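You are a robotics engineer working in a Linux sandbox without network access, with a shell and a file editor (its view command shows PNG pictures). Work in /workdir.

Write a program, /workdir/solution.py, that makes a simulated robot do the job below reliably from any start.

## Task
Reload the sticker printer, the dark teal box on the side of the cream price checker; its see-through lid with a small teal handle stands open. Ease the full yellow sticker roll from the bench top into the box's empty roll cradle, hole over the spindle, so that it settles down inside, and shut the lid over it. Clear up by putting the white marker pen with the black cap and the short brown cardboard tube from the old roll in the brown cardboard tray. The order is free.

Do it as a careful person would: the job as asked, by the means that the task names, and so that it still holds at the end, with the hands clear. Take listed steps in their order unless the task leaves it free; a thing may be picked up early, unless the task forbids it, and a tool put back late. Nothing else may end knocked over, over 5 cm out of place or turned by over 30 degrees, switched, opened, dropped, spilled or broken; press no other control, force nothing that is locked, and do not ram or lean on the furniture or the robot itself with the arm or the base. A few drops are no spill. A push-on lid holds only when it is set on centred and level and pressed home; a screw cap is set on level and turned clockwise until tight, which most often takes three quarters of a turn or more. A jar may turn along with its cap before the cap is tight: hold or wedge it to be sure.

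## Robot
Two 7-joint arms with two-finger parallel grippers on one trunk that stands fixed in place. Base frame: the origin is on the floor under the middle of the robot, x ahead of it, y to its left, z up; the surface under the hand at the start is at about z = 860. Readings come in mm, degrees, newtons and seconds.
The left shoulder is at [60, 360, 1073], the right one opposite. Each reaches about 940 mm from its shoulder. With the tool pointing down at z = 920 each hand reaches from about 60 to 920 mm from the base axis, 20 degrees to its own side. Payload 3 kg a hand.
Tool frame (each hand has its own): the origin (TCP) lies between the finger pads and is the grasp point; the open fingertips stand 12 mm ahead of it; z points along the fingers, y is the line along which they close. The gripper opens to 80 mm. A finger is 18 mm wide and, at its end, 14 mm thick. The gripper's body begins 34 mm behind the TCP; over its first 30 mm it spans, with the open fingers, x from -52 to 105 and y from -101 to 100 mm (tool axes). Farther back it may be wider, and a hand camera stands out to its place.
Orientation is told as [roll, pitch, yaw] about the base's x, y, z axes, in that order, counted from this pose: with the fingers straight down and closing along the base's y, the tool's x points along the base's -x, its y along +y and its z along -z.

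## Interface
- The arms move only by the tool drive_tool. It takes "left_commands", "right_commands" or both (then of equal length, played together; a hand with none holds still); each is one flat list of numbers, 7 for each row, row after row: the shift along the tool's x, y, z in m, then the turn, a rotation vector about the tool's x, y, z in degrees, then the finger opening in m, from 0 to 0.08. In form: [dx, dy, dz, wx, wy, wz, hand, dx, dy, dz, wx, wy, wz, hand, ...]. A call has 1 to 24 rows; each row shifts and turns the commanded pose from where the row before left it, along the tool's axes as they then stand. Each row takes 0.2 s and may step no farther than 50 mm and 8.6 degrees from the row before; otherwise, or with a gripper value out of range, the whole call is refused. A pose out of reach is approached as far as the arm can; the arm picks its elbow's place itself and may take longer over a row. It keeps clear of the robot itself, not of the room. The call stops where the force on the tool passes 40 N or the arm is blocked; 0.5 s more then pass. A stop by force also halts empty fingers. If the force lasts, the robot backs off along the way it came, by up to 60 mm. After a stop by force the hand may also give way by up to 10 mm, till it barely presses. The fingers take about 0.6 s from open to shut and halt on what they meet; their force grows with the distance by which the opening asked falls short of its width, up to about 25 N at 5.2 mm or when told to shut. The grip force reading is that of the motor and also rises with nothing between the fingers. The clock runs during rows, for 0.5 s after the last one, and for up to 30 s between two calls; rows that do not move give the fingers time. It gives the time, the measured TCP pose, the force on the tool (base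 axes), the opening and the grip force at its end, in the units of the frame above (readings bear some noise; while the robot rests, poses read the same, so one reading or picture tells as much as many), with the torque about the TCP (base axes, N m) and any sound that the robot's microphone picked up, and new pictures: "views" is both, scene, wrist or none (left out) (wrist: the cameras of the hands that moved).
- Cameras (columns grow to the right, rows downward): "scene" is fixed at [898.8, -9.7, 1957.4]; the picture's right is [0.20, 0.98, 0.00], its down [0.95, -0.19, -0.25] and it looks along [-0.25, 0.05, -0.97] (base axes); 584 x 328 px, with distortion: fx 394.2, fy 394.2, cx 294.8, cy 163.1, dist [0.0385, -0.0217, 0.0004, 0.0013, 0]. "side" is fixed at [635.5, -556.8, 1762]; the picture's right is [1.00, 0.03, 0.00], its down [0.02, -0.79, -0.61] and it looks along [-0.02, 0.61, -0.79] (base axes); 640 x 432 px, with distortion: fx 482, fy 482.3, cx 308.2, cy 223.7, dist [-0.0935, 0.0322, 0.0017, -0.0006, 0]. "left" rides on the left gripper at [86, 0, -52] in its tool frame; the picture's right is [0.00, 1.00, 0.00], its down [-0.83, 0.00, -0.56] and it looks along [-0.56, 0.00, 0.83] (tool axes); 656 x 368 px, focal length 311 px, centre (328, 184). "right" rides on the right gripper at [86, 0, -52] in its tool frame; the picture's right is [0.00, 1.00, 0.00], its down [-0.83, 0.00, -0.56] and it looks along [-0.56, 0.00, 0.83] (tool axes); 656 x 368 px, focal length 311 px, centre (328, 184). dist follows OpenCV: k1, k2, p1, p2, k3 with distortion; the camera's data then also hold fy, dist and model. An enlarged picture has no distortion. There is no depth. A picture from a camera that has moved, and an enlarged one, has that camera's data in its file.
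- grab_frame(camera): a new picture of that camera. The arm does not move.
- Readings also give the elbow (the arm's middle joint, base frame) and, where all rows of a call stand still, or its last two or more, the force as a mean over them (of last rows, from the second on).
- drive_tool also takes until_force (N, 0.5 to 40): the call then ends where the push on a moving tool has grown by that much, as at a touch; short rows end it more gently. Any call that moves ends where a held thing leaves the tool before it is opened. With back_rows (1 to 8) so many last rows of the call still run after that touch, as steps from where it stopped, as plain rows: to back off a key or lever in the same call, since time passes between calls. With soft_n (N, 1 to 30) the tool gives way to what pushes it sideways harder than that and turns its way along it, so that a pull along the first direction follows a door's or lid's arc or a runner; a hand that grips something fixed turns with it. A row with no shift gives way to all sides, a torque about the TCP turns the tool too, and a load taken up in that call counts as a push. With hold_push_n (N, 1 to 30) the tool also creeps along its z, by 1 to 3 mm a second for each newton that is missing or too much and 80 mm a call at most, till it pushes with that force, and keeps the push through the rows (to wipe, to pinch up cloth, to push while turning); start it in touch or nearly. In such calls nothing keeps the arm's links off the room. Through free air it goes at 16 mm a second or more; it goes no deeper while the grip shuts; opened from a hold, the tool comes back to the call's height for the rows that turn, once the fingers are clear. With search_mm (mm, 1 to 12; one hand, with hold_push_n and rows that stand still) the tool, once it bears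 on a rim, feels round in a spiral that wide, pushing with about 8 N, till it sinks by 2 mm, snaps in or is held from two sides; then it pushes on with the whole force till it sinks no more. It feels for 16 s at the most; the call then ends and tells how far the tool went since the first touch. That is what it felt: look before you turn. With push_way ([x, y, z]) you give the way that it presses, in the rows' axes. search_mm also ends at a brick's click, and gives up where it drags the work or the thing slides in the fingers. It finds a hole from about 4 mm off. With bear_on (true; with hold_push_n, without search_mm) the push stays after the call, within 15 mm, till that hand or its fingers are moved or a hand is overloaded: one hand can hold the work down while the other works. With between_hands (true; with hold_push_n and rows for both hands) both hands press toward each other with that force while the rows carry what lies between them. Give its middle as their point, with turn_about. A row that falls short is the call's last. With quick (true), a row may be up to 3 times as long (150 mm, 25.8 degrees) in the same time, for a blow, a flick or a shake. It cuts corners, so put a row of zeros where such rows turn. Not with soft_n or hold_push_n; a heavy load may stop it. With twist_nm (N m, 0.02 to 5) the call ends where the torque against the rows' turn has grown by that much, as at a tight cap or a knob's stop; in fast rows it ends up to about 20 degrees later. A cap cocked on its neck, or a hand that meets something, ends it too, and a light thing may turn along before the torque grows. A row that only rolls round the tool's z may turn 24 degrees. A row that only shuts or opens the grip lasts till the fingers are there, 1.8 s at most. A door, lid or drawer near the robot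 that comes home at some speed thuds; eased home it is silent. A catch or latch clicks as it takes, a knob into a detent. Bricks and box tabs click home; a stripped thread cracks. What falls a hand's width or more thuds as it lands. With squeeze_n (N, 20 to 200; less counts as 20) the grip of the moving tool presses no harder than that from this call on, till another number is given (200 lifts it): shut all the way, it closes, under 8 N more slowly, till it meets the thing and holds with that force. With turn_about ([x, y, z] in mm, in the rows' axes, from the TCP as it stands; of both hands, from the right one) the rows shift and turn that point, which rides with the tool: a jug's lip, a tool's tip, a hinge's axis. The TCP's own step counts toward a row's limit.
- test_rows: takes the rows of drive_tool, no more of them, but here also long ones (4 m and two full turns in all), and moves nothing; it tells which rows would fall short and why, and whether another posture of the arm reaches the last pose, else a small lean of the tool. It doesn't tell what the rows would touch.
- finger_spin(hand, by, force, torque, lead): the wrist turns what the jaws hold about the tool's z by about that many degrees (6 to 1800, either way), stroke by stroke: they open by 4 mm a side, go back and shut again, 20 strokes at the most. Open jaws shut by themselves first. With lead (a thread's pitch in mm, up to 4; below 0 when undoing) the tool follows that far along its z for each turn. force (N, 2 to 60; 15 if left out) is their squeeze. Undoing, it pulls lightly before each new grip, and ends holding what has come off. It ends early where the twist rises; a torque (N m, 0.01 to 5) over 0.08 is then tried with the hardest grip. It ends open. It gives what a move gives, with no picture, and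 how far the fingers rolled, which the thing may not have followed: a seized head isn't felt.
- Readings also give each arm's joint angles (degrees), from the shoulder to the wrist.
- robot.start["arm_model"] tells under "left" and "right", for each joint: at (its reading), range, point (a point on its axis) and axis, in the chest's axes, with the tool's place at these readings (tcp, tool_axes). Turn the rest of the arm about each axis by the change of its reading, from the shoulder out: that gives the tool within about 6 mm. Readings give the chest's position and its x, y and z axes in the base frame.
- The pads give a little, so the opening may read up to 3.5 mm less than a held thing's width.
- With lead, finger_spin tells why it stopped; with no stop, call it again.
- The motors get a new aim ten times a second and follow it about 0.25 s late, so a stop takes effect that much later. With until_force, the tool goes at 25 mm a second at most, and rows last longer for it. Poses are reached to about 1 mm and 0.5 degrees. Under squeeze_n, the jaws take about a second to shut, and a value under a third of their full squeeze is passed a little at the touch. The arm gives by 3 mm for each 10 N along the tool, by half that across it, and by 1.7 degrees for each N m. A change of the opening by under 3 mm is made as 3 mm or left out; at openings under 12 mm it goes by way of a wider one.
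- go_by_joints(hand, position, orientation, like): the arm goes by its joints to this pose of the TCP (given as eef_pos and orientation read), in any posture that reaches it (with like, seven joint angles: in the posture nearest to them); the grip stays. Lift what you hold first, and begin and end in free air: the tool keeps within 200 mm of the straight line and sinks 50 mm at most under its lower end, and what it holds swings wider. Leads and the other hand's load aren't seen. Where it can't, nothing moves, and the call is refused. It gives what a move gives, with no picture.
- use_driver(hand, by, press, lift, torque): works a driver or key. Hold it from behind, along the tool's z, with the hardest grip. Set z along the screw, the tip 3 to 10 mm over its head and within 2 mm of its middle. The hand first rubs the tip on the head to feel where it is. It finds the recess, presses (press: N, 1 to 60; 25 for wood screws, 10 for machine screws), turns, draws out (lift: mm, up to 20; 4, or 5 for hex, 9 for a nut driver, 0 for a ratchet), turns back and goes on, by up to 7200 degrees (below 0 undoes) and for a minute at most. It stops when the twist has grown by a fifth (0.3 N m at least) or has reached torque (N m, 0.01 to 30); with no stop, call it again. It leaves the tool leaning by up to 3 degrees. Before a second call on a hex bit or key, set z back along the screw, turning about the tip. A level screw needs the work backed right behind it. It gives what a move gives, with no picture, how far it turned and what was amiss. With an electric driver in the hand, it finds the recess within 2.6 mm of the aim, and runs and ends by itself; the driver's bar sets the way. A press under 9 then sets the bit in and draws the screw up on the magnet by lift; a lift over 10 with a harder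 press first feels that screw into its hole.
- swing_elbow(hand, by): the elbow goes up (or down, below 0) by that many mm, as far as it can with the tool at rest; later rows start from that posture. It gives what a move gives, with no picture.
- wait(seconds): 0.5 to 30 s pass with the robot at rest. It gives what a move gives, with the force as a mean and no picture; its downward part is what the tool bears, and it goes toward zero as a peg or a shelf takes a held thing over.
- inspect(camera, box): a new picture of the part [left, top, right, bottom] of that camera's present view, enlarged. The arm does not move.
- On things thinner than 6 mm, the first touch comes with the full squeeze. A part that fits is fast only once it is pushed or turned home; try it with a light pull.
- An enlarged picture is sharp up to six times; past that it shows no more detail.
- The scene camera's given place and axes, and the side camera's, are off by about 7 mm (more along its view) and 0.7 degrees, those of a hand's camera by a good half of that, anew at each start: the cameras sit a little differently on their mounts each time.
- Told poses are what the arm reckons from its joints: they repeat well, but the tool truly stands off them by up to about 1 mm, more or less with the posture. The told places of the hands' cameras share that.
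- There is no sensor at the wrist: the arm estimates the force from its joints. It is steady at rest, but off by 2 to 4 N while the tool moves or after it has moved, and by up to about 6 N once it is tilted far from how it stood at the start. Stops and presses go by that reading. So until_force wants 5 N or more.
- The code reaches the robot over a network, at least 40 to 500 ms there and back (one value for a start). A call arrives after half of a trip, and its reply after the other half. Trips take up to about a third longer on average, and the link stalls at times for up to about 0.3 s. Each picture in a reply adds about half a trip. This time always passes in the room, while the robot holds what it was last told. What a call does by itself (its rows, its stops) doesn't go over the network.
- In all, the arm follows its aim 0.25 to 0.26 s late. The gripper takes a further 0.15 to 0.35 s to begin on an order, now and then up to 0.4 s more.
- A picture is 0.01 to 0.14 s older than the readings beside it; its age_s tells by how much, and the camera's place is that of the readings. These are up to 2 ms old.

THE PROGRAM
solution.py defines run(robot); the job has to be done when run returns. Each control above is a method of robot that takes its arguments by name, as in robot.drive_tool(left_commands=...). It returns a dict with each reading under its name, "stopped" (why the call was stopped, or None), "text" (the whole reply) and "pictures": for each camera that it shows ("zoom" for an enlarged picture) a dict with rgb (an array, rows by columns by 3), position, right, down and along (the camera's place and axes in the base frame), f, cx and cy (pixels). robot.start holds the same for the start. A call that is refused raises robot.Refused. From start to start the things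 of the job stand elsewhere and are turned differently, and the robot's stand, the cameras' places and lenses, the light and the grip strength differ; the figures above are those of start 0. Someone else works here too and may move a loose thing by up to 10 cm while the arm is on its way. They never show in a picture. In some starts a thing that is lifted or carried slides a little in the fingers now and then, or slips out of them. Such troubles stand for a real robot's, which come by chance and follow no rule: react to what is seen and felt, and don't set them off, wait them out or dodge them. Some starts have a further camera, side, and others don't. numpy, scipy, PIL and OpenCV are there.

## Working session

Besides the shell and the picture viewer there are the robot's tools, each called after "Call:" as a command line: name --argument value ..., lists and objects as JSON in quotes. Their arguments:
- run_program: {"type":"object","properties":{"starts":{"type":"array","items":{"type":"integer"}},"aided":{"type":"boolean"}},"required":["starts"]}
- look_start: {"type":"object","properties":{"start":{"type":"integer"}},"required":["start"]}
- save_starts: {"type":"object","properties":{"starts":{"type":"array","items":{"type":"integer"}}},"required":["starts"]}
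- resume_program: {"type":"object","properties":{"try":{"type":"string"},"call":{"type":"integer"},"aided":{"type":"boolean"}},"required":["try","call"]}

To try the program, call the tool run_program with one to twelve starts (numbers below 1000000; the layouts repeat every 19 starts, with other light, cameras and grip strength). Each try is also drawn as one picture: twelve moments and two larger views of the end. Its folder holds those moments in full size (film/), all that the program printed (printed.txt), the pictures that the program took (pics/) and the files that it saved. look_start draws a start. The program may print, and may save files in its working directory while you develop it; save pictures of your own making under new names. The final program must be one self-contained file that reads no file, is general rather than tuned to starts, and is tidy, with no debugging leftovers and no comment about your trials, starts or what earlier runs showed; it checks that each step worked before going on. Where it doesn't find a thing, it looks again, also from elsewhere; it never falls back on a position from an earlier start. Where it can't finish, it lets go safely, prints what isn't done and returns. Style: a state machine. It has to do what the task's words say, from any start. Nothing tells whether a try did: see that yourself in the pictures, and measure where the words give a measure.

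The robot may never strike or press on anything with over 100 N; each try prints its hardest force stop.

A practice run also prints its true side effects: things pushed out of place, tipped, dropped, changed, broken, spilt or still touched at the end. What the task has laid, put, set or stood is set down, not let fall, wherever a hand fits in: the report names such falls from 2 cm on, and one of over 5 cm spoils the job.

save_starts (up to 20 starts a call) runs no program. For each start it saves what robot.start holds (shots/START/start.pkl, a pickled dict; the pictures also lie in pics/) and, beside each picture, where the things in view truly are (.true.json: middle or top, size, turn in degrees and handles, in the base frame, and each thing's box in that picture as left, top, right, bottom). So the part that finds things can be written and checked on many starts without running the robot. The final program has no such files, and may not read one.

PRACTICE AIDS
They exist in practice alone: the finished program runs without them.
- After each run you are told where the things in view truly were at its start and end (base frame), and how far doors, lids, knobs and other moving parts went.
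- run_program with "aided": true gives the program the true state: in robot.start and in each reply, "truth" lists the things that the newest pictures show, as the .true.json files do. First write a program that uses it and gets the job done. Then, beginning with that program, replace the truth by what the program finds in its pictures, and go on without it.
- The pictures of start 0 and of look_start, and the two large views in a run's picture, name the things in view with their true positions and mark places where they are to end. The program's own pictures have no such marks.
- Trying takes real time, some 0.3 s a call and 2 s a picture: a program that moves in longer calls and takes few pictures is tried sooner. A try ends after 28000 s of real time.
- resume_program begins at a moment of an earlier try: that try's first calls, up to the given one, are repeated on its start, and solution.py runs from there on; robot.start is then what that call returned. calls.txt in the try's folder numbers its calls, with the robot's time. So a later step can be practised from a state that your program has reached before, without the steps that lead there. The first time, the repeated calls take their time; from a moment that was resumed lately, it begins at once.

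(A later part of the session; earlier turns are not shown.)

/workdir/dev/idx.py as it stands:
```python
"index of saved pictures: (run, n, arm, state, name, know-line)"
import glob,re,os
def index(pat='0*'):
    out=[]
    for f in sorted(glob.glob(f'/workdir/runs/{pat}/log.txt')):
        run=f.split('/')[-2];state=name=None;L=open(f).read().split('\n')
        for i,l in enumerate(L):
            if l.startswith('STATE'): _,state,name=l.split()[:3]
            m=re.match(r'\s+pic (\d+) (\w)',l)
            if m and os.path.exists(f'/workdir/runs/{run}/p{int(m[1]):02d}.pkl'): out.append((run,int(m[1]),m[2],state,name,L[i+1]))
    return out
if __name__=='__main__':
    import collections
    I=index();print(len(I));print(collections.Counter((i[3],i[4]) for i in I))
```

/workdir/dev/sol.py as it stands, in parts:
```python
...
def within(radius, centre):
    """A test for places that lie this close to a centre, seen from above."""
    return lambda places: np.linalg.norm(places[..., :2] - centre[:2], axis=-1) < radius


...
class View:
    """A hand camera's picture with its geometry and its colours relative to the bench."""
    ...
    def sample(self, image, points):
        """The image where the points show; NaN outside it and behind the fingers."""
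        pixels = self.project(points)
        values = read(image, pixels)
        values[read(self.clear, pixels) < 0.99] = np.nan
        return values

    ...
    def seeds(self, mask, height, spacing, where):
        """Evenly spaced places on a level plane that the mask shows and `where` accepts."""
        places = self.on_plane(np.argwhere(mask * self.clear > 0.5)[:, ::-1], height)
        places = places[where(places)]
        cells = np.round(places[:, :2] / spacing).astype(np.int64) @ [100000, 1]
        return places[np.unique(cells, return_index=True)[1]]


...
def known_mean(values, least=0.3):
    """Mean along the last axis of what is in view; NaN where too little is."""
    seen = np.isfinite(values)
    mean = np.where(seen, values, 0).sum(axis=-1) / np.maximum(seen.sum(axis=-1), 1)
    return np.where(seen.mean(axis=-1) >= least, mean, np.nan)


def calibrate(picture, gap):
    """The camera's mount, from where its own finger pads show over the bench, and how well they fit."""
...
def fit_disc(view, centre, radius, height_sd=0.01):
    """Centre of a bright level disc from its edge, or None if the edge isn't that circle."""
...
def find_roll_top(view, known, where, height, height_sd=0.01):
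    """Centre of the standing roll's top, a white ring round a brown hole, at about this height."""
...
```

```bash
cd /workdir/dev; cat src/a_head.py src/b_vision.py
```

```text
"""Reload the sticker printer and clear the marker pen and the old tube into the tray.

The hand cameras find everything.  A state machine (class Job) picks the next
open part of the job, does it, checks it and goes back to look again whenever
something was moved, slipped or did not work.  Lengths are mm, angles degrees.
"""
import itertools
from collections import Counter
from contextlib import suppress
from dataclasses import dataclass, replace
from functools import lru_cache

import cv2
import numpy as np
from scipy.ndimage import maximum_filter1d
from scipy.optimize import least_squares
from scipy.spatial.transform import Rotation

# ---------------------------------------------------------------- dimensions

BENCH = 860.0
UP = np.array([0.0, 0.0, 1.0])

CYLINDERS = {"roll": (26.0, 44.0), "tube": (13.5, 44.0), "pen": (9.0, 135.0)}  # radius, length
PEN_CAP, PEN_PLUG = 48.7, 8.2
PEN_CONTRASTS = np.array([0.75, 0.2, 0.15, 0.45, 0.35])  # least steps in brightness, see pen_contrasts
TRAY, TRAY_WALL = np.array([215.0, 150.0, 55.0]), 3.0
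SPONGE, SPONGE_FOAM = np.array([90.0, 60.0, 32.0]), 24.0  # its green pad lies on the foam

# The printer's frame lies on the bench under the spindle, x towards the buttons.
SPINDLE_RADIUS, SPINDLE_TOP = 9.0, 77.0
CRADLE_FLOOR, CRADLE_RIM = 45.0, 96.0
GREEN_BUTTON, RED_BUTTON = np.array([69.5, 7.0, 155.0]), np.array([125.5, 7.0, 155.0])
HINGE, LID_OPEN = np.array([0.0, -49.0, 99.0]), 105.0
HANDLE_ARM, HANDLE_LEAD = 95.7, 12.4  # the handle's bar: distance from the hinge, angle ahead of the lid
PRINTER_BLOCKS = (  # x from, x to, y from, y to, top
    (-90, 178, -62, 105, 4),      # base plate
    (-88, -37, -56, 62, 56),      # battery and its dock
    (-37, 37, -52, 58, 96),       # printer box
    (-29, 29, 58, 102, 32),       # sticker chute
    (37, 161, -52, 62, 156),      # price checker
    (-37, 37, -98, -47, 208),     # open lid
)

# Boxes (low corner, high corner) in the tool frame; a finger's y counts from its pad.
FINGER = (((-9, 0, -9), (9, 14, 10.5)), ((-10.5, 7, -36), (10.5, 25, -9)))
HAND = (
    ((-19, -102, -105), (19, 102, -34)),   # body
    ((-53, -16, -81), (-28, 16, -44)),     # counterweight
    ((66, -16, -84), (105, 16, -49)),      # camera
    ((-46, -46, -200), (46, 46, -105)),    # wrist
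)
CAMERA_AT = np.array([86.0, 0.0, -52.0])
CAMERA_AXES = np.array([[0, 1, 0], [-0.827, 0, -0.5622], [-0.5622, 0, 0.827]])
PAD_OUTLINE = np.array([  # a pad's outline as the hand's camera sees it
    [6.8, 10.3, 10.3], [6.8, -0.3, 10.2], [3.2, 0, 10.7], [2.7, 0, 8.7], [-1.8, 0, 10.8],
    [-5.7, 0, 9.6], [-7.6, 0, 5.1], [-3.6, 0, 0.3], [-7.4, 0, 0.0], [-7.5, 0, -6.1]])

SHOULDER = np.array([60.0, 360.0, 1073.0])  # the left one
FLANGE, WRIST_OFFSET, REACH = 207.0, 88.0, 710.0
WIND = (-22.0, 270.0)  # what the last joint allows, see wind()

GRIP_DEPTH = {"roll": -1.5, "tube": 7.0}  # the TCP below the top of a standing item
TIP_GAP = 2.0                             # the fingertips above the bench
RELEASE = 10.0                            # how much wider than an item the fingers open to let go
GENTLE_FALL, MOST_FALL = 17.5, 40.0       # how far an item's middle may sink when it is let go
HARSH = 1000.0                            # the cost of more than a gentle fall
SLANT = {"roll": 22.0, "tube": 6.0, "pen": 30.0}  # how far off its resting pose an item may be let go
TILTS = np.arange(-25, 56, 5)
HOLDS = {  # on a lying item: the hand's skews against it, places along it and the hand's leans
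    "roll": ((-10, 0, 10), (-12, 0, 12), (0,)),
    "tube": ((-10, 0, 10), (-12, 0, 12), (0,)),
    "pen": (range(-40, 41, 10), (-60, -52, -42, -30, -15, 0, 15, 30, 42, 52, 60), range(-12, 13, 4)),
}
DRAG = 80.0     # how far the pen is drawn out of a tight place at a time
DRAG_HOLDS = (  # opening, fingertips above the pen's axis, holds and tilts: a shallow pinch, or bearing on its top
    (30.0, 2.5, ((-10, 0, 10), (-56, -45, -25, 0, 25, 45, 56), range(-20, 21, 4)), TILTS),
    (0.0, 6.0, (range(-90, 90, 15), (-50, -25, 0, 25, 50), (0,)), (-10, 0, 10)),
)
ROOM = {(10, 22): 0, (6, 16): 5, (4, 10): 14, (2, 8): 30}  # (gap to other things, spare opening): cost

OPEN, HOVER, TOUCH = 80.0, 45.0, 7.0      # opening; height from which the hand feels its way down; force (N)
GRIP = {"roll": (0, 200), "tube": (23, 20), "pen": (0, 200)}  # opening asked, most squeeze: the tube is frail
CAMERA_TILT = 34.0                        # the tilt at which the camera looks straight down
SEAT_HEADING, SEAT_TILT = -33.0, 45.0     # the hand passes between the price checker and the open lid
LID_HEADING, LID_POSTURE = -180.0, [30, 15, -30, 100, 8, 72, 0]  # the elbow stays on the bench's side
FINGERS_ON_RIM, FINGERS_ON_HANDLE = 13.5, 13.5  # the TCP above what the fingers then rest on
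NUDGES = np.array([[0, 0], [0, 0], [2.5, 0], [-2.5, 0], [0, 2.5], [0, -2.5]])

REST = {"left": np.array([520.0, 360, 1220, 25, 0, 15]),
        "right": np.array([540.0, -180, 1230, -10, 0, 15])}  # its elbow keeps away from the shelves
ALOFT = 1165.0  # a TCP height at which the arm may swing by its joints
STAGING = {"left": np.array([660.0, 270, ALOFT]), "right": np.array([680.0, -20, ALOFT])}
CALIBRATION_POSES = np.array([[700, 90, 1060, 0, 0, 34], [640, 160, 1060, 0, 0, 34], [760, 20, 1100, 0, 0, 34.0]])
PRINTER_LOOKS = ((720, -230, 0), (760, -310, 0), (660, -160, 0), (820, -200, 0))
# In the printer's frame:
TRAY_LOOKS = ((240, 375, 0), (300, 400, 0), (160, 350, 0))
BENCH_LOOKS = ((30, 400, 0), (240, 450, 0), (60, 220, 0), (-70, 470, 0), (-40, 30, 0), (250, 220, 0))
WORK_AREA = np.array([[-162, -140], [450, 590]])
PRINTER_MIDDLE, PRINTER_HALF = np.array([44, 3]), np.array([134, 102])
HANDY, OPEN_BENCH = np.array([30.0, 360.0, 0]), np.array([0.0, 480.0, 0])
LEFT_FROM = {"bench": 100, "pen": 100, "tube": 100, "roll": 520}  # the y beyond which the left hand looks
TRAY_CHECKS = ((0, 0, 0), (-55, -20, 0), (50, 20, 0))  # in the tray's frame
CRADLE_CHECKS = ((30, 135), (50, 140), (15, 145))      # the TCP behind and above the spindle's top

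MOST_TRIES, MOST_STEPS = 10, 350
PARTS = {"roll": "the roll isn't in the cradle", "lid": "the lid isn't shut",
         "pen": "the pen isn't in the tray", "tube": "the tube isn't in the tray"}


# ------------------------------------------------------------------- helpers

def heading(angle):
    return np.array([np.cos(np.radians(angle)), np.sin(np.radians(angle)), 0.0])


def bearing(vector):
    return float(np.degrees(np.arctan2(vector[1], vector[0])))


def wrap(angle):
    return (angle + 180.0) % 360.0 - 180.0


def about_z(angle):
    return np.column_stack([heading(angle), heading(angle + 90), UP])


def apart(a, b):
    """Distance between two places, seen from above."""
    return float(np.hypot(a[0] - b[0], a[1] - b[1]))


def within(radius, centre):
    """A test for places that lie this close to a centre, seen from above."""
    return lambda places: np.linalg.norm(places[..., :2] - centre[:2], axis=-1) < radius


def ramp(values, zero, one):
    return np.clip((values - zero) / (one - zero), 0, 1)


def grid(*ranges):
    return np.stack(np.meshgrid(*ranges, indexing="ij"), axis=-1).reshape(-1, len(ranges)).astype(float)


def corners(low, high):
    return np.array(list(itertools.product(*zip(low, high))), float)


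def box_of(size, base=0.0):
    """Corners of an upright box round the z axis, from this height to its top."""
    return corners((-size[0] / 2, -size[1] / 2, base), size * [0.5, 0.5, 1])


def circle(radius, count):
    angles = np.arange(count) * 2 * np.pi / count
    return radius * np.column_stack([np.cos(angles), np.sin(angles), np.zeros(count)])


def climb(score, start, steps, halvings=5):
    """Pattern search for a maximum; returns the place and its score."""
    best, steps = np.array(start, float), np.array(steps, float)
    top = score(best)
    for _ in range(halvings):
        for _ in range(12):
            trials = best + np.vstack([np.diag(steps), -np.diag(steps)])
            scores = [score(trial) for trial in trials]
            if max(scores) <= top:
                break
            best, top = trials[int(np.argmax(scores))], max(scores)
        steps = steps / 2
    return best, top


@dataclass
class Block:
    """A box-like thing, or the printer: its foot point and heading."""
    foot: np.ndarray
    yaw: float

    def to_base(self, points):
        return np.asarray(points, float) @ about_z(self.yaw).T + self.foot

    def to_local(self, points):
        return (np.asarray(points, float) - self.foot) @ about_z(self.yaw)


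@dataclass
class Item:
    """The roll, the tube or the pen: a cylinder that stands or lies."""
    name: str
    centre: np.ndarray
    yaw: float = 0.0
    standing: bool = False

    @property
    def radius(self):
        return CYLINDERS[self.name][0]

    @property
    def length(self):
        return CYLINDERS[self.name][1]

    @property
    def axis(self):
        return UP if self.standing else heading(self.yaw)

    @property
    def half_height(self):
        return self.length / 2 if self.standing else self.radius

    def surface(self, rings=2):
        ring = circle(self.radius, 20)
        if not self.standing:
            ring = ring[:, ::-1] @ about_z(self.yaw).T
        steps = np.linspace(-0.5, 0.5, rings) * self.length
        return self.centre + np.vstack([ring + step * self.axis for step in steps])


# -------------------------------------------------------------------- vision

@dataclass
class Mount:
    """How a hand camera differs from what the robot tells, and how it shows the bench's grey."""
    shift: np.ndarray
    twist: float
    grey: np.ndarray

    def from_tool(self, points):
        return ((points - CAMERA_AT) @ CAMERA_AXES.T - self.shift) @ about_z(self.twist)


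class View:
    """A hand camera's picture with its geometry and its colours relative to the bench."""

    def __init__(self, picture, mount, gap):
        told = np.array([picture[key] for key in ("right", "down", "along")], float)
        self.origin = np.asarray(picture["position"], float) + mount.shift @ told
        self.axes = about_z(mount.twist).T @ told
        self.focal = picture["f"]
        self.middle = np.array([picture["cx"], picture["cy"]]) - 0.5
        rgb = cv2.GaussianBlur(np.asarray(picture["rgb"], np.float32), (0, 0), 0.8)
        self.rgb = (rgb / mount.grey + 0.04).astype(np.float32)
        self.light = np.log(self.rgb.mean(axis=2))
        self.red = np.log(self.rgb[..., 0] / self.rgb[..., 1])
        self.blue = np.log(self.rgb[..., 2] / self.rgb[..., 1])
        self.clear = np.ones(self.light.shape, np.float32)
        for (low, high), side in itertools.product(FINGER, (1, -1)):
            finger = (corners(low, high) + [0, gap / 2, 0]) * [1, side, 1]
            self.clear *= 1 - self.fill(self.pixels(mount.from_tool(finger)), 3)

    @property
    def yellow(self):
        return ramp(-self.blue - 1.5 * self.red, 0.25, 0.45) * ramp(self.red, -0.2, -0.1)

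    @property
    def brown(self):
        return ramp(self.red, 0.06, 0.14) * ramp(-self.blue, 0.08, 0.18) * (1 - self.yellow)

    @property
    def green(self):
        return ramp(-self.red, 0.2, 0.32) * ramp(-self.blue, 0.03, 0.12)

    @property
    def crimson(self):
        return ramp(self.red, 0.28, 0.42) * ramp(self.blue + 0.5 * self.red, 0.0, 0.1)

    def pixels(self, seen):
        return self.middle + self.focal * seen[..., :2] / np.maximum(seen[..., 2:], 1.0)

    def project(self, points):
        return self.pixels((points - self.origin) @ self.axes.T)

    def on_plane(self, pixels, height):
        flat = (np.asarray(pixels, float) - self.middle) / self.focal
        rays = flat @ self.axes[:2] + self.axes[2]
        return self.origin + rays * (height - self.origin[2]) / np.minimum(rays[..., 2:], -1e-3)

    def fill(self, pixels, grow=0):
        """Mask of the pixels' convex hull."""
        mask = np.zeros(self.light.shape, np.uint8)
        cv2.fillConvexPoly(mask, cv2.convexHull(np.clip(pixels, -3000, 3000).round().astype(np.int32)), 1)
        return cv2.dilate(mask, np.ones((2 * grow + 1,) * 2, np.uint8))

    def without(self, shapes):
        """Mask of the pixels that show neither a finger nor one of these convex shapes."""
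        mask = self.clear.copy()
        for shape in shapes:
            if ((shape - self.origin) @ self.axes[2]).min() > 5:
                mask *= 1 - self.fill(self.project(shape), 2)
        return mask

    def sample(self, image, points):
        """The image where the points show; NaN outside it and behind the fingers."""
        pixels = self.project(points)
        values = read(image, pixels)
        values[read(self.clear, pixels) < 0.99] = np.nan
        return values

    def shows(self, points, known):
        """Share of the points that fall on the mask of usable pixels."""
        return float(read(known, self.project(points)).mean())

    def blobs(self, mask, height, smallest, largest):
        """Centres, on a level plane, of the mask's patches whose area there (mm2) is in range."""
        count, _, stats, middles = cv2.connectedComponentsWithStats((mask > 0.5).astype(np.uint8))
        found = []
        for label in sorted(range(1, count), key=lambda k: -stats[k, cv2.CC_STAT_AREA])[:40]:
            centre, right, below = self.on_plane(middles[label] + [[0, 0], [1, 0], [0, 1]], height)
            area = stats[label, cv2.CC_STAT_AREA] * np.linalg.norm(np.cross(right - centre, below - centre))
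            if smallest <= area <= largest:
                found.append(centre)
        return found

    def seeds(self, mask, height, spacing, where):
        """Evenly spaced places on a level plane that the mask shows and `where` accepts."""
        places = self.on_plane(np.argwhere(mask * self.clear > 0.5)[:, ::-1], height)
        places = places[where(places)]
        cells = np.round(places[:, :2] / spacing).astype(np.int64) @ [100000, 1]
        return places[np.unique(cells, return_index=True)[1]]


def read(image, pixels, border=cv2.BORDER_CONSTANT):
    """Bilinear samples of an image at an array of pixel places."""
    flat = np.clip(pixels, -1e4, 1e4).reshape(-1, 2).astype(np.float32)
    padded = np.vstack([flat, np.zeros((-len(flat) % 256, 2), np.float32)]).reshape(-1, 256, 2)
    values = cv2.remap(image, padded, None, cv2.INTER_LINEAR, borderMode=border)
    return values.reshape((-1,) + image.shape[2:])[:len(flat)].reshape(pixels.shape[:-1] + image.shape[2:])


def known_mean(values, least=0.3):
    """Mean along the last axis of what is in view; NaN where too little is."""
    seen = np.isfinite(values)
    mean = np.where(seen, values, 0).sum(axis=-1) / np.maximum(seen.sum(axis=-1), 1)
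    return np.where(seen.mean(axis=-1) >= least, mean, np.nan)


def calibrate(picture, gap):
    """The camera's mount, from where its own finger pads show over the bench, and how well they fit."""
    rgb = np.asarray(picture["rgb"], np.float32)
    height, width = rgb.shape[:2]
< truncated lines 343-363 >
...limb(lambda guess: contrast(guess, view.light, 1.2), start, [0.5, 0.5, 1, 0.2])
    return Mount(best[:3], best[3], grey), score


def fit_outline(view, weight, shape, starts, steps, tether=0.0):
    """Pose at which a convex shape covers most weight (+1 its colour, -1 others, 0 unknown).

    The tether holds it to the first start.  Returns the pose, the weight per covered pixel
    and the share of the shape that is in sight.
    """
    sums = np.cumsum(np.pad(weight, 1), axis=1).astype(np.float32)
    blend = ((np.arange(24) + 0.5) / 24)[:, None, None]

    def outline(pose):
        return cv2.convexHull(view.project(shape(pose)).astype(np.float32))[:, 0]

    def covered(pose):
        hull = outline(pose)
        sides = np.roll(hull, -1, axis=0) - hull
        rows = read(sums, hull + blend * sides + [0.5, 1], cv2.BORDER_REPLICATE)
        return float(rows.mean(axis=0) @ sides[:, 1] - tether * np.abs(np.subtract(pose, starts[0])).sum())

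    fits = [climb(covered, start, steps) for start in sorted(starts, key=covered, reverse=True)[:3]]
    pose, total = max(fits, key=lambda fit: fit[1])
    area = max(cv2.contourArea(outline(pose)), 1.0)
    return pose, total / area, float(((weight != 0) * view.fill(outline(pose))).sum()) / area


def fit_disc(view, centre, radius, height_sd=0.01):
    """Centre of a bright level disc from its edge, or None if the edge isn't that circle."""
    spokes, guess = circle(1.0, 72), np.array(centre, float)
    for reach in (0.3, 0.15, 0.1):
        span = radius + max(reach * radius, 2.5) * np.linspace(-1, 1, 41)
        profile = view.sample(view.rgb, guess + spokes[:, None] * span[:, None])[..., 2]
        slope = profile[:, :-4] - profile[:, 4:]
        whole = np.isfinite(slope).all(axis=1)
        if whole.sum() < 20:
            return None
        slope = np.maximum(slope[whole] - 0.7 * slope[whole].max(axis=1, keepdims=True), 0) + 1e-9
        edge = slope @ span[2:-2] / slope.sum(axis=1)
        rays = guess + spokes[whole] * edge[:, None] - view.origin

        def misses(trial):
            points = view.origin + rays * (trial[2] - view.origin[2]) / rays[:, 2:]
            return np.linalg.norm(points - trial, axis=1) - radius

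        guess = least_squares(lambda trial: np.append(misses(trial), (trial[2] - centre[2]) / height_sd),
                              guess, loss="cauchy", f_scale=0.5).x
    return guess if (np.abs(misses(guess)) < 1.3).mean() > 0.65 else None


def find_spindle(view, near):
    """Centre of the spindle's bright top in the dark cradle, close to where it is expected."""
    shifts = np.array(list(itertools.product(np.arange(-12, 13, 2), np.arange(-12, 13, 2), [0])))
    places = (near + shifts)[:, None]
    contrast = (known_mean(view.sample(view.light, places + circle(SPINDLE_RADIUS - 2.5, 12)), 0.9)
                - known_mean(view.sample(view.light, places + circle(SPINDLE_RADIUS + 3.5, 12)), 0.9))
    contrast = np.nan_to_num(contrast)
    if contrast.max() < 0.45:
        return None
    return fit_disc(view, places[contrast.argmax(), 0], SPINDLE_RADIUS)


def find_printer(view):
    """The printer's frame, from the price checker's two buttons and, where it shows, the spindle."""
    height = BENCH + GREEN_BUTTON[2]
    pitch = np.linalg.norm(RED_BUTTON - GREEN_BUTTON)
    pairs = [(green, red) for green in view.blobs(view.green * view.clear, height, 150, 800)
             for red in view.blobs(view.crimson * view.clear, height, 150, 800)
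             if abs(apart(green, red) - pitch) < 6
             and known_mean(view.sample(view.light, (green + red) / 2 + circle(8, 8))) > -0.2]
    if not pairs:
        return None
    green, red = min(pairs, key=lambda pair: abs(apart(*pair) - pitch))
    yaw = bearing(red - green)
    printer = Block(green - about_z(yaw) @ GREEN_BUTTON, yaw)
    spindle = find_spindle(view, printer.foot + SPINDLE_TOP * UP)
    if spindle is None:
        return printer
    yaw = bearing((green + red) / 2 - spindle) - bearing(GREEN_BUTTON + RED_BUTTON)
    return Block(np.array([spindle[0], spindle[1], BENCH]), yaw)


def block_at(pose):
    return Block(np.array([pose[0], pose[1], BENCH]), pose[2])


def find_block(view, colour, known, shape, where):
    """The tray or the sponge, by the part that has its colour, where the whole of it shows."""
    area = np.ptp(shape[:, 0]) * np.ptp(shape[:, 1])
    for centre in view.blobs(colour * known, BENCH + shape[:, 2].mean(), 0.7 * area, 3 * area):
        if where(centre):
            starts = [(centre[0], centre[1], yaw) for yaw in range(-90, 90, 15)]
            pose, cover, sight = fit_outline(view, (2 * colour - 1) * known, lambda p: block_at(p).to_base(shape),
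                                             starts, (12, 12, 6))
            if sight > 0.8 and cover > 0.6 * sight and in_picture(view, block_at(pose).to_base(shape)):
                return block_at(pose)
    return None


def in_picture(view, points):
    return view.shows(points, np.ones_like(view.clear)) > 0.99


def tray_was_moved(view, known, tray):
    """Whether the part of the tray that should show tells against its place."""
    box = tray.to_base(box_of(TRAY))
    if ((box - view.origin) @ view.axes[2]).min() < 20 or (known * view.fill(view.project(box))).mean() < 0.03:
        return False
    pose, cover, sight = fit_outline(view, (2 * view.brown - 1) * known, lambda p: block_at(p).to_base(box_of(TRAY)),
                                     [(tray.foot[0], tray.foot[1], tray.yaw)], (4, 4, 1), tether=60.0)
    return apart(pose, tray.foot) > 10 or abs(pose[2] - tray.yaw) > 4 or cover < 0.5 * sight


def fit_item(view, name, weight, near, standing):
    """The roll or the tube on the bench, by its outline; with the share of it that has its colour."""
    height = BENCH + Item(name, np.zeros(3), standing=standing).half_height

    def item(pose):
        return Item(name, np.array([pose[0], pose[1], height]), pose[2], standing)

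    starts = [(near[0], near[1], yaw) for yaw in ([0] if standing else range(0, 180, 15))]
    pose, cover, sight = fit_outline(view, weight, lambda p: item(p).surface(), starts, (5, 5, 0 if standing else 8))
    return item(pose), cover / max(sight, 0.7)


def find_standing_tube(view, known, where, floor=BENCH):
    """The tube by its rim: a thin brown ring that is brighter than its inside all the way round."""
    radius, length = CYLINDERS["tube"]
    near_brown = cv2.dilate(view.brown * known, np.ones((65, 65), np.uint8))
    places = view.seeds(near_brown, floor + length, 1.2, where)[:, None]
    if not len(places):
        return None
    glow = np.log(view.rgb[..., 0])

    def ring(centres, inset):
        return view.sample(glow, centres + circle(radius - inset, 16))

    rim = np.fmax(ring(places, 0.3), ring(places, 1.3))
    inward = np.sort(np.nan_to_num(rim - ring(places, 4), nan=9.0), axis=1)[:, 1]
    tint = known_mean(view.sample(view.red, places + circle(radius - 0.8, 16)), 0.8)
    score = np.where((tint > 0.1) & (known_mean(rim - ring(places, -3)) > -0.2), inward, 0)
    if score.max() < 0.27:
        return None
    start = places[score.argmax(), 0]
    top, _ = climb(lambda centre: known_mean(ring(centre, 0.8) - ring(centre, 3)), start, (0.6, 0.6, 0), 3)
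    return Item("tube", top - length / 2 * UP, standing=True)


def find_packed_tube(view, known, where, floor):
    """The tube in the tray; lying there, brown on brown, it shows by its four sharp edges."""
    tube = find_standing_tube(view, known, where, floor)
    radius, length = CYLINDERS["tube"]
    centres = view.seeds(view.brown * known, floor + radius, 2.5, where)[:, None]
    if tube is not None or not len(centres):
        return tube
    glow = np.log(view.rgb[..., 0])
    sharp = np.clip(glow - cv2.GaussianBlur(glow, (0, 0), 5), -0.08, 0.08)
    flank, end = grid(np.linspace(-17, 17, 6), [radius - 0.5], [0]), grid([length / 2], np.linspace(-7, 7, 4), [12])
    sides = [(edge * [way, way, 1], way * np.array(outward)) for way in (1, -1)
             for edge, outward in ((flank, [0, 3, 0]), (end, [3, 0, 0]))]
    best = 0.058
    for yaw in range(0, 180, 10):
        def seen(image, points):
            return view.sample(image, centres + points @ about_z(yaw).T)

        steps = [known_mean(seen(sharp, edge - outward) - seen(sharp, edge + outward)) for edge, outward in sides]
        score = np.nan_to_num(np.min(steps, axis=0) * (seen(view.brown, flank * [1, 0, 0]) > 0.5).all(axis=1))
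        if score.max() > best:
            tube, best = Item("tube", centres[score.argmax(), 0], yaw), score.max()
    return tube


def find_tube(view, known, where):
    """The brown tube on the bench, standing or lying."""
    tube = find_standing_tube(view, known, where)
    if tube is not None:
        return tube
    brown = view.brown * known
    fits = [fit_item(view, "tube", (2 * brown - 1) * known, centre, standing) for standing in (True, False)
            for centre in view.blobs(brown, BENCH + 20, 500, 3500)[:6] if where(centre)]
    tube, fit = max(fits, key=lambda found: found[1], default=(None, 0))
    return tube if fit > 0.55 else None


def find_roll_top(view, known, where, height, height_sd=0.01):
    """Centre of the standing roll's top, a white ring round a brown hole, at about this height."""
    places = view.seeds(known, height, 2.5, where)[:, None]
    if not len(places):
        return None
    blue = view.light + view.blue
    ring = view.sample(blue, places + circle(20, 16))
    inward = np.sort(np.nan_to_num(ring - view.sample(blue, places + circle(9, 16)), nan=9.0), axis=1)[:, 1]
    outward = known_mean(np.minimum(ring - view.sample(blue, places + circle(31, 16)), 0.4))
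    tint = known_mean(np.abs(view.sample(view.blue, places + circle(20, 16))))
    core = known_mean(view.sample(view.brown, places + circle(12, 16)))
    likely = (inward > 0.25) & (outward > 0.12) & (tint < 0.15) & (core > 0.12)
    if not likely.any():
        return None
    best = np.where(likely, np.minimum(inward, 0.8) + outward + core, 0).argmax()
    return fit_disc(view, places[best, 0], CYLINDERS["roll"][0], height_sd)


def find_roll(view, known, where):
    """The yellow roll on the bench, standing or lying."""
    length = CYLINDERS["roll"][1]
    top = find_roll_top(view, known, where, BENCH + length)
    if top is not None:
        return Item("roll", top - length / 2 * UP, standing=True)
    yellow = view.yellow * known
    for centre in view.blobs(yellow, BENCH + 26, 1200, 5000):
        if where(centre):
            end = ramp(view.light, 0.1, 0.3) * (1 - yellow)
            roll, fit = fit_item(view, "roll", (2 * yellow - 1 + 0.9 * end) * known, centre, False)
            if fit > 0.5:
                return roll
    return None


def still_lies(view, item):
    """Whether the flank of a lying roll or tube shows in its colour where it is expected."""
    points = item.surface(7)[20:-20]
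    outward = points - item.centre - np.outer((points - item.centre) @ item.axis, item.axis)
    sight = view.origin - item.centre
    facing = outward @ sight > 0.5 * item.radius * np.linalg.norm(np.cross(sight, item.axis))
    return known_mean(view.sample(view.yellow if item.name == "roll" else view.brown, points[facing])) > 0.6


def pen_contrasts(view, centres, yaws):
    """For each pen pose, the steps in brightness between its cap, barrel and plug and what is beside them."""
    radius, length = CYLINDERS["pen"]
    tip, neck, foot = length / 2, length / 2 - PEN_CAP, PEN_PLUG - length / 2
    axis = np.column_stack([np.cos(np.radians(yaws)), np.sin(np.radians(yaws)), 0 * yaws])
    aside = np.cross(axis, view.origin - centres)
    aside /= np.linalg.norm(aside, axis=1, keepdims=True)
    frames = np.stack([axis, aside, np.cross(aside, axis)], axis=1)

    def patch(along, across):
        local = [(a, b, np.sqrt(max(radius ** 2 - b ** 2, 0))) for a in along for b in across]
        return known_mean(view.sample(view.light, centres[:, None] + np.array(local) @ frames))

    def weakest(steps):
        return np.fmin.reduce(steps)

    on_cap, on_barrel = np.linspace(neck + 4, tip - 5, 5), np.linspace(foot + 4, neck - 4, 6)
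    inner, outer = (3.5 - radius, radius - 3.5), (-radius - 3, radius + 3)
    cap, barrel = patch(on_cap, inner), patch(on_barrel, inner)
    return np.column_stack([
        barrel - cap,
        patch(on_cap, outer) - cap,
        barrel - patch(on_barrel, outer),
        weakest([patch((neck - 4,), (side,)) - patch((neck + 4,), (side,)) for side in inner]),
        weakest([patch((foot + 4,), (side,)) - patch((foot - 4,), (side,)) for side in inner]),
    ])


def pen_likeness(view, centres, yaws):
    contrasts = np.nan_to_num(pen_contrasts(view, centres, yaws))
    return np.clip(contrasts, 0, 1).sum(axis=1) * (contrasts > PEN_CONTRASTS / 2)[:, :3].all(axis=1)


def fit_pen(view, pen):
    """The pen close to this pose, or None; one of its ends may be out of sight."""
    def moved(shifts):
        along, front, rear = shifts
        centre = pen.centre + about_z(pen.yaw) @ [along, (2 * front + rear) / 3, 0]
        return Item("pen", centre, pen.yaw + np.degrees((front - rear) / (0.6 * pen.length)))

    def contrasts(shifts):
        trial = moved(shifts)
        return pen_contrasts(view, trial.centre[None], np.array([trial.yaw]))[0]

    weights = np.isfinite(contrasts(np.zeros(3))) * np.array([1, 1, 2, 1, 1])
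    best, _ = climb(lambda shifts: np.nan_to_num(contrasts(shifts)) @ weights, np.zeros(3), (3, 4, 4), 4)
    found = contrasts(best)
    if np.isnan(found[2]) or np.isnan(found[3:]).all() or (found < PEN_CONTRASTS).any():
        return None
    return moved(best)


def find_pen(view, known, where, floor=BENCH):
    """The pen, by its black cap, white barrel and black plug; its yaw points to the cap."""
    radius, length = CYLINDERS["pen"]
    dark = (view.light < -0.5) & (view.brown < 0.5) & (view.green < 0.5)
    caps = view.seeds(dark * known, floor + radius, 4.0, where)
    if not len(caps):
        return None
    darker = (known_mean(view.sample(view.light, caps[:, None] + circle(20, 12)))
              - known_mean(view.sample(view.light, caps[:, None] + circle(3, 4))))
    caps = caps[np.argsort(-np.nan_to_num(darker))[:600]]
    turns = np.arange(0, 360, 5.0)
    centres = (caps[:, None] - (length - PEN_CAP) / 2 * circle(1.0, len(turns))).reshape(-1, 3)
    yaws = np.tile(turns, len(caps))
    score, pens = pen_likeness(view, centres, yaws), []
    for _ in range(8):
        best = score.argmax()
        if score[best] > 0:
            pens.append(fit_pen(view, Item("pen", centres[best], yaws[best])))
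        score[(np.linalg.norm(centres - centres[best], axis=1) < 8) & (np.abs(wrap(yaws - yaws[best])) < 12)] = 0
    pens = [pen for pen in pens if pen is not None and where(pen.centre) and view.shows(pen.surface(9), known) > 0.6]
    return max(pens, default=None, key=lambda pen: pen_likeness(view, pen.centre[None], np.array([pen.yaw]))[0])
```

View /workdir/runs/026_start209/film.png

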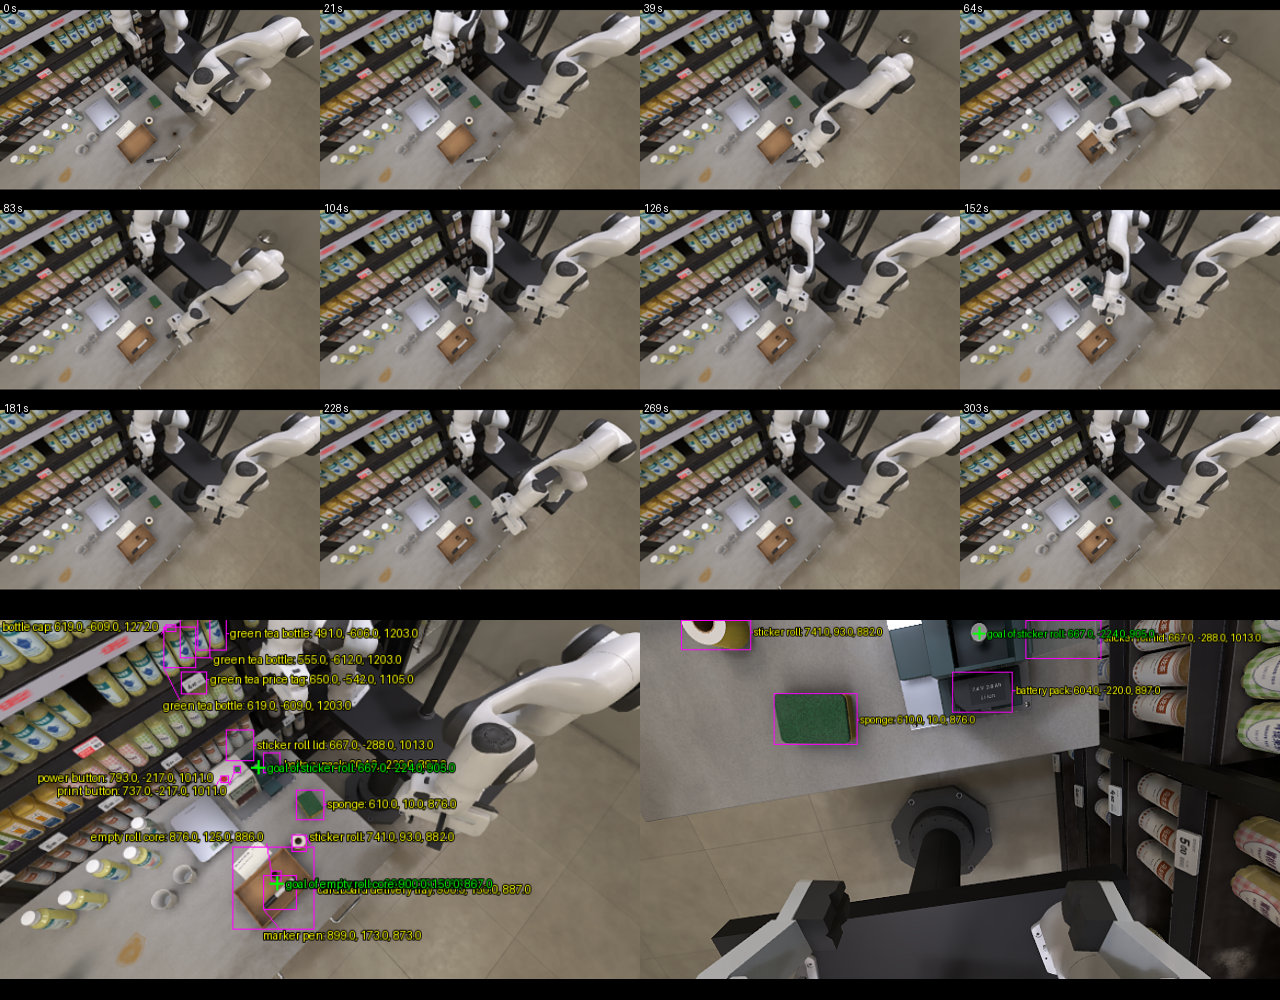

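```bash
cd /workdir/runs/026_start209/pics; python3 -c "
from PIL import Image
names=['078_right','083_right','086_right','099_right','102_right','104_right']
im=Image.new('RGB',(656*2,368*3))
for i,n in enumerate(names): im.paste(Image.open(n+'.png'),((i%2)*656,(i//2)*368))
im.save('/workdir/dev/v209.png')
"; cat 083_right.json; cd /workdir/dev; sed -n 55,90p src/b_vision.py >/dev/null; grep -n "def calibrate" -A28 src/b_vision.py; cat src/d_arm.py | grep -n "def view" -B8 -A8
```

```text
{"position": [767.5, 105.4, 1039.9], "right": [0.4985, -0.8669, 0.0001], "down": [-0.8518, -0.4898, -0.1855], "along": [0.1609, 0.0924, -0.9827], "f": 310.8, "cx": 328.0, "cy": 184.0, "age_s": 0.041}120:def calibrate(picture, gap):
121-    """The camera's mount, from where its own finger pads show over the bench, and how well they fit."""
122-    rgb = np.asarray(picture["rgb"], np.float32)
123-    height, width = rgb.shape[:2]
124-    middle = rgb[:height * 2 // 3, width // 4:width * 3 // 4].reshape(-1, 3) + 1
125-    tint = np.log(middle[:, [0, 2]] / middle[:, [1]])
126-    odd = np.abs(tint - np.median(tint, axis=0)).max(axis=1)
127-    grey = np.median(middle[odd <= np.percentile(odd, 40)], axis=0)
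128-    view = View(picture, Mount(np.zeros(3), 0.0, grey), gap)
129-    blend = np.linspace(0.2, 0.8, 3)[:, None, None]
130-    edges = np.array([(PAD_OUTLINE + [0, gap / 2, 0]) * [1, side, 1] for side in (1, -1)])
131-
132-    def contrast(guess, light, reach):
133-        outline = view.pixels(Mount(guess[:3], guess[3], grey).from_tool(edges))
134-        along = np.diff(outline, axis=1)
135-        normal = along[..., ::-1] * np.array([[[-1, 1]], [[1, -1]]]) / np.linalg.norm(along, axis=2, keepdims=True)
136-        points = outline[:, :-1] + blend[..., None] * along
137-        outside, inside = (read(light, points + k * normal, cv2.BORDER_REPLICATE) for k in (reach, -reach))
138-        return float(np.tanh(outside - inside).mean())
139-
140-    soft = cv2.GaussianBlur(view.light, (0, 0), 2.5)
141-    grid = itertools.product(np.arange(-9, 9.1, 1.5), np.arange(-9, 9.1, 1.5), np.arange(-9, 9.1, 3), [0])
142-    start = max((np.array(guess) for guess in grid), key=lambda guess: contrast(guess, soft, 3))
143-    start, _ = climb(lambda guess: contrast(guess, soft, 3), start, [1, 1, 2, 0.4], 2)
144-    best, score = climb(lambda guess: contrast(guess, view.light, 1.2), start, [0.5, 0.5, 1, 0.2])
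145-    return Mount(best[:3], best[3], grey), score
146-
147-
148-def fit_outline(view, weight, shape, starts, steps, tether=0.0):
126-    def check_hold(self):
127-        if self.load is not None and not self.holds(self.load.name):
128-            name, self.load = self.load.name, None
129-            raise Mishap(f"the {name} slipped out of the fingers")
130-
131-    def picture(self):
132-        return self.robot.grab_frame(camera=self.name)["pictures"][self.name]
133-
134:    def view(self):
135-        return View(self.picture(), self.mount, self.gap)
136-
137-    def above(self, place, height):
138-        """A pose from which the camera looks down on this place from this height."""
139-        shoulder = SHOULDER * [1, self.side, 1]
140-        tilt = np.interp(apart(place, shoulder) + height, (800, 950), (18, CAMERA_TILT))
141-        pose = np.array([0, 0, 0, 0.7 * bearing(place - shoulder), 0, tilt])
142-        sight = axes_of(pose) @ CAMERA_AXES[2]
```

View /workdir/dev/v209.png

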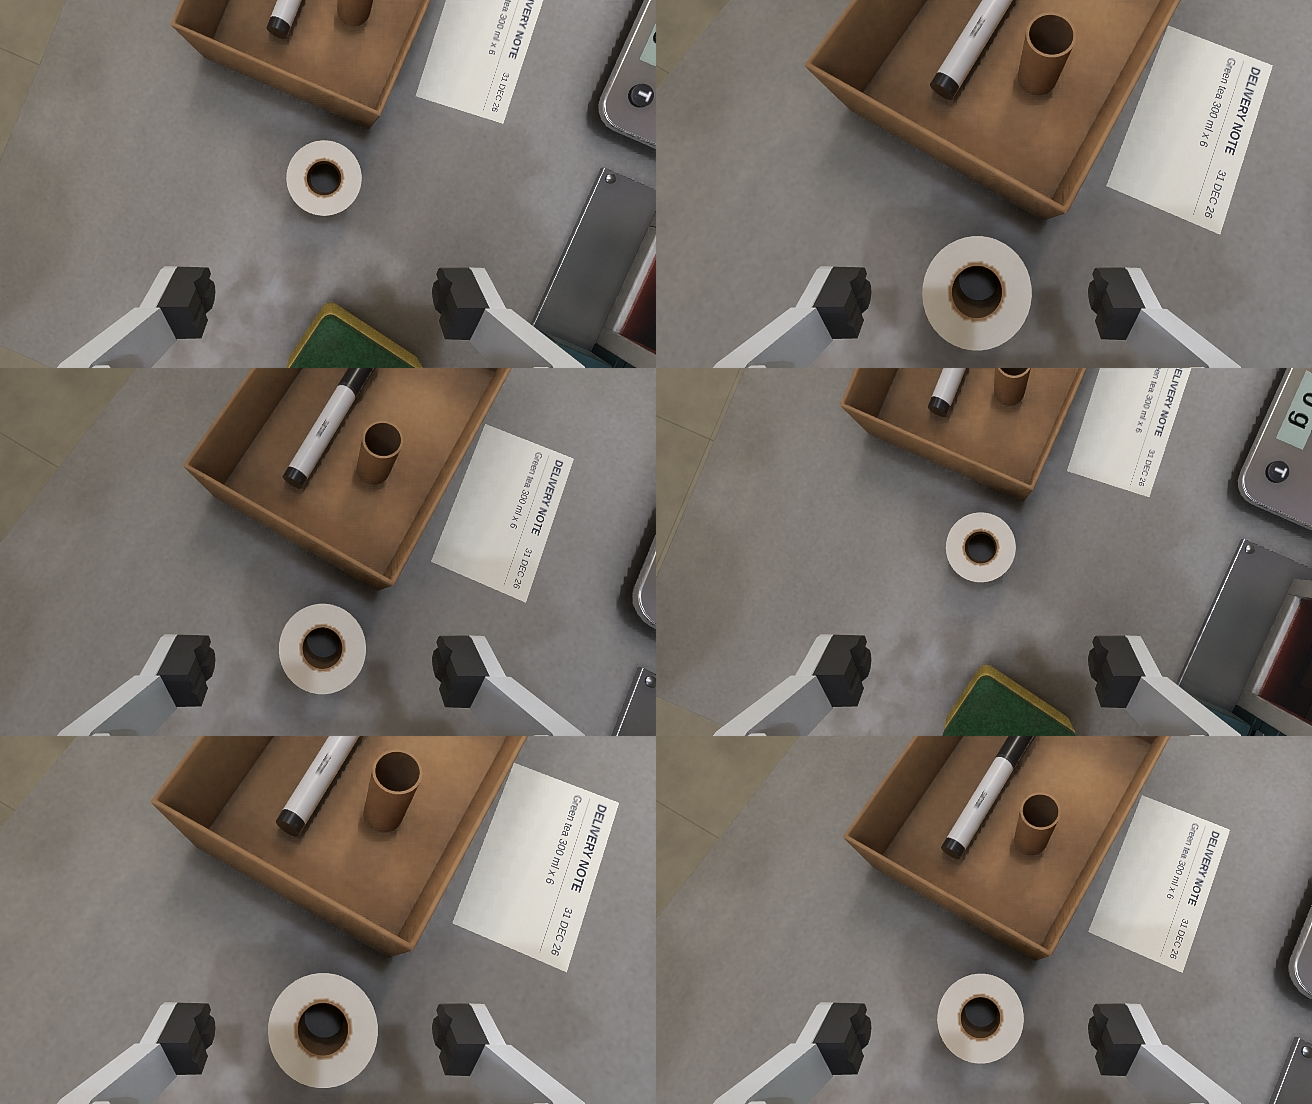

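```bash
cd /workdir/dev; cat > t40.py <<'EOF'
import sys, json, glob, numpy as np
from PIL import Image
sys.path.insert(0,'/workdir')
import importlib, solution as S
def load(p):
    d=json.load(open(p+'.json')); d['rgb']=np.array(Image.open(p+'.png').convert('RGB')); return d
base='/workdir/runs/026_start209/pics/'
mount,score=S.calibrate(load(base+'008_right'),79.9); print(mount,score)
true=np.array([741,93,904.])
for n in ['078_right','083_right','086_right','099_right','102_right','104_right']:
    view=S.View(load(base+n),mount,79.9)
    places=view.seeds(view.clear,904,2.5,S.within(5,true))[:,None]
    blue=view.light+view.blue
    c=S.circle
    ring=view.sample(blue,places+c(20,16))
    inward=np.sort(np.nan_to_num(ring-view.sample(blue,places+c(9,16)),nan=9.0),axis=1)[:,1]
    outward=S.known_mean(np.minimum(ring-view.sample(blue,places+c(31,16)),0.4))
    tint=S.known_mean(np.abs(view.sample(view.blue,places+c(20,16))))
    core=S.known_mean(view.sample(view.brown,places+c(12,16)))
    k=(np.minimum(inward,.8)+outward+core).argmax()
    print(n,places[k,0].round(1),inward[k].round(2),outward[k].round(2),tint[k].round(2),core[k].round(2), S.fit_disc(view,places[k,0],26.), S.find_roll_top(view,view.clear,S.within(30,true),904))
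EOF
python3 t40.py; cat t23.py; ls /workdir/runs | wc -l
```

```text
Mount(shift=array([  1.46875,   1.28125, -11.75   ]), twist=np.float64(-0.15000000000000002), grey=array([123., 118., 115.], dtype=float32)) 0.549347996711731
078_right [743.3  93.3 904. ] 1.15 0.4 0.02 0.92 [743.35951502  92.06146312 903.99985109] [743.35951502  92.06146312 903.99985109]
083_right [745.9  93.5 904. ] 1.38 0.38 0.04 0.73 None None
086_right [745.8  93.4 904. ] 1.34 0.4 0.02 0.73 None None
099_right [743.1  93.1 904. ] 1.19 0.4 0.02 0.97 [743.78952271  93.5049552  903.99985773] [743.78952271  93.5049552  903.99985773]
102_right [745.1  95.8 904. ] 1.45 0.38 0.04 0.73 None None
104_right [745.9  93.7 904. ] 1.4 0.4 0.02 0.72 None None
"replay all looks: compare new finders with logged knowledge"
from h import *
from idx import *
import sys,time
pr={};T=0;N=0
for run,n,arm,state,name,nxt in index(sys.argv[1] if len(sys.argv)>1 else '0*'):
    if run[:3] in('008','012','013') or 'know' not in nxt: continue
    if run=='014_start39' and n>14 or run=='014_start48' and n>28: continue
    if run not in pr: pr[run]=job(run)
    j=pr[run];v=view(run,n);it,j.tray=parse(nxt);j.items=it
    for k,fn in(('roll',find_roll),('tube',find_tube)):
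        if state in('set_down','approach') and name==k and state=='set_down': continue
        old=it[k];known=v.without(j.hiding(FakeArm(v),k))
        t0=time.time();new=fn(v,known,j.loose);T+=time.time()-t0;N+=1
        sight=old and v.shows(old.surface(5),known)
        if old is not None and j.tray and j.in_tray(old.centre): old=None
        if new is None and (old is None or sight<0.85): continue
        if new is not None and old is not None and apart(new.centre,old.centre)<4 and new.standing==old.standing: continue
        print(run,n,state,name,k,'old',old and old.centre[:2],sight and round(sight,2),'new',new and (new.centre[:2],new.standing,round(v.shows(new.surface(5),known),2)))
print(T/N)
99
```

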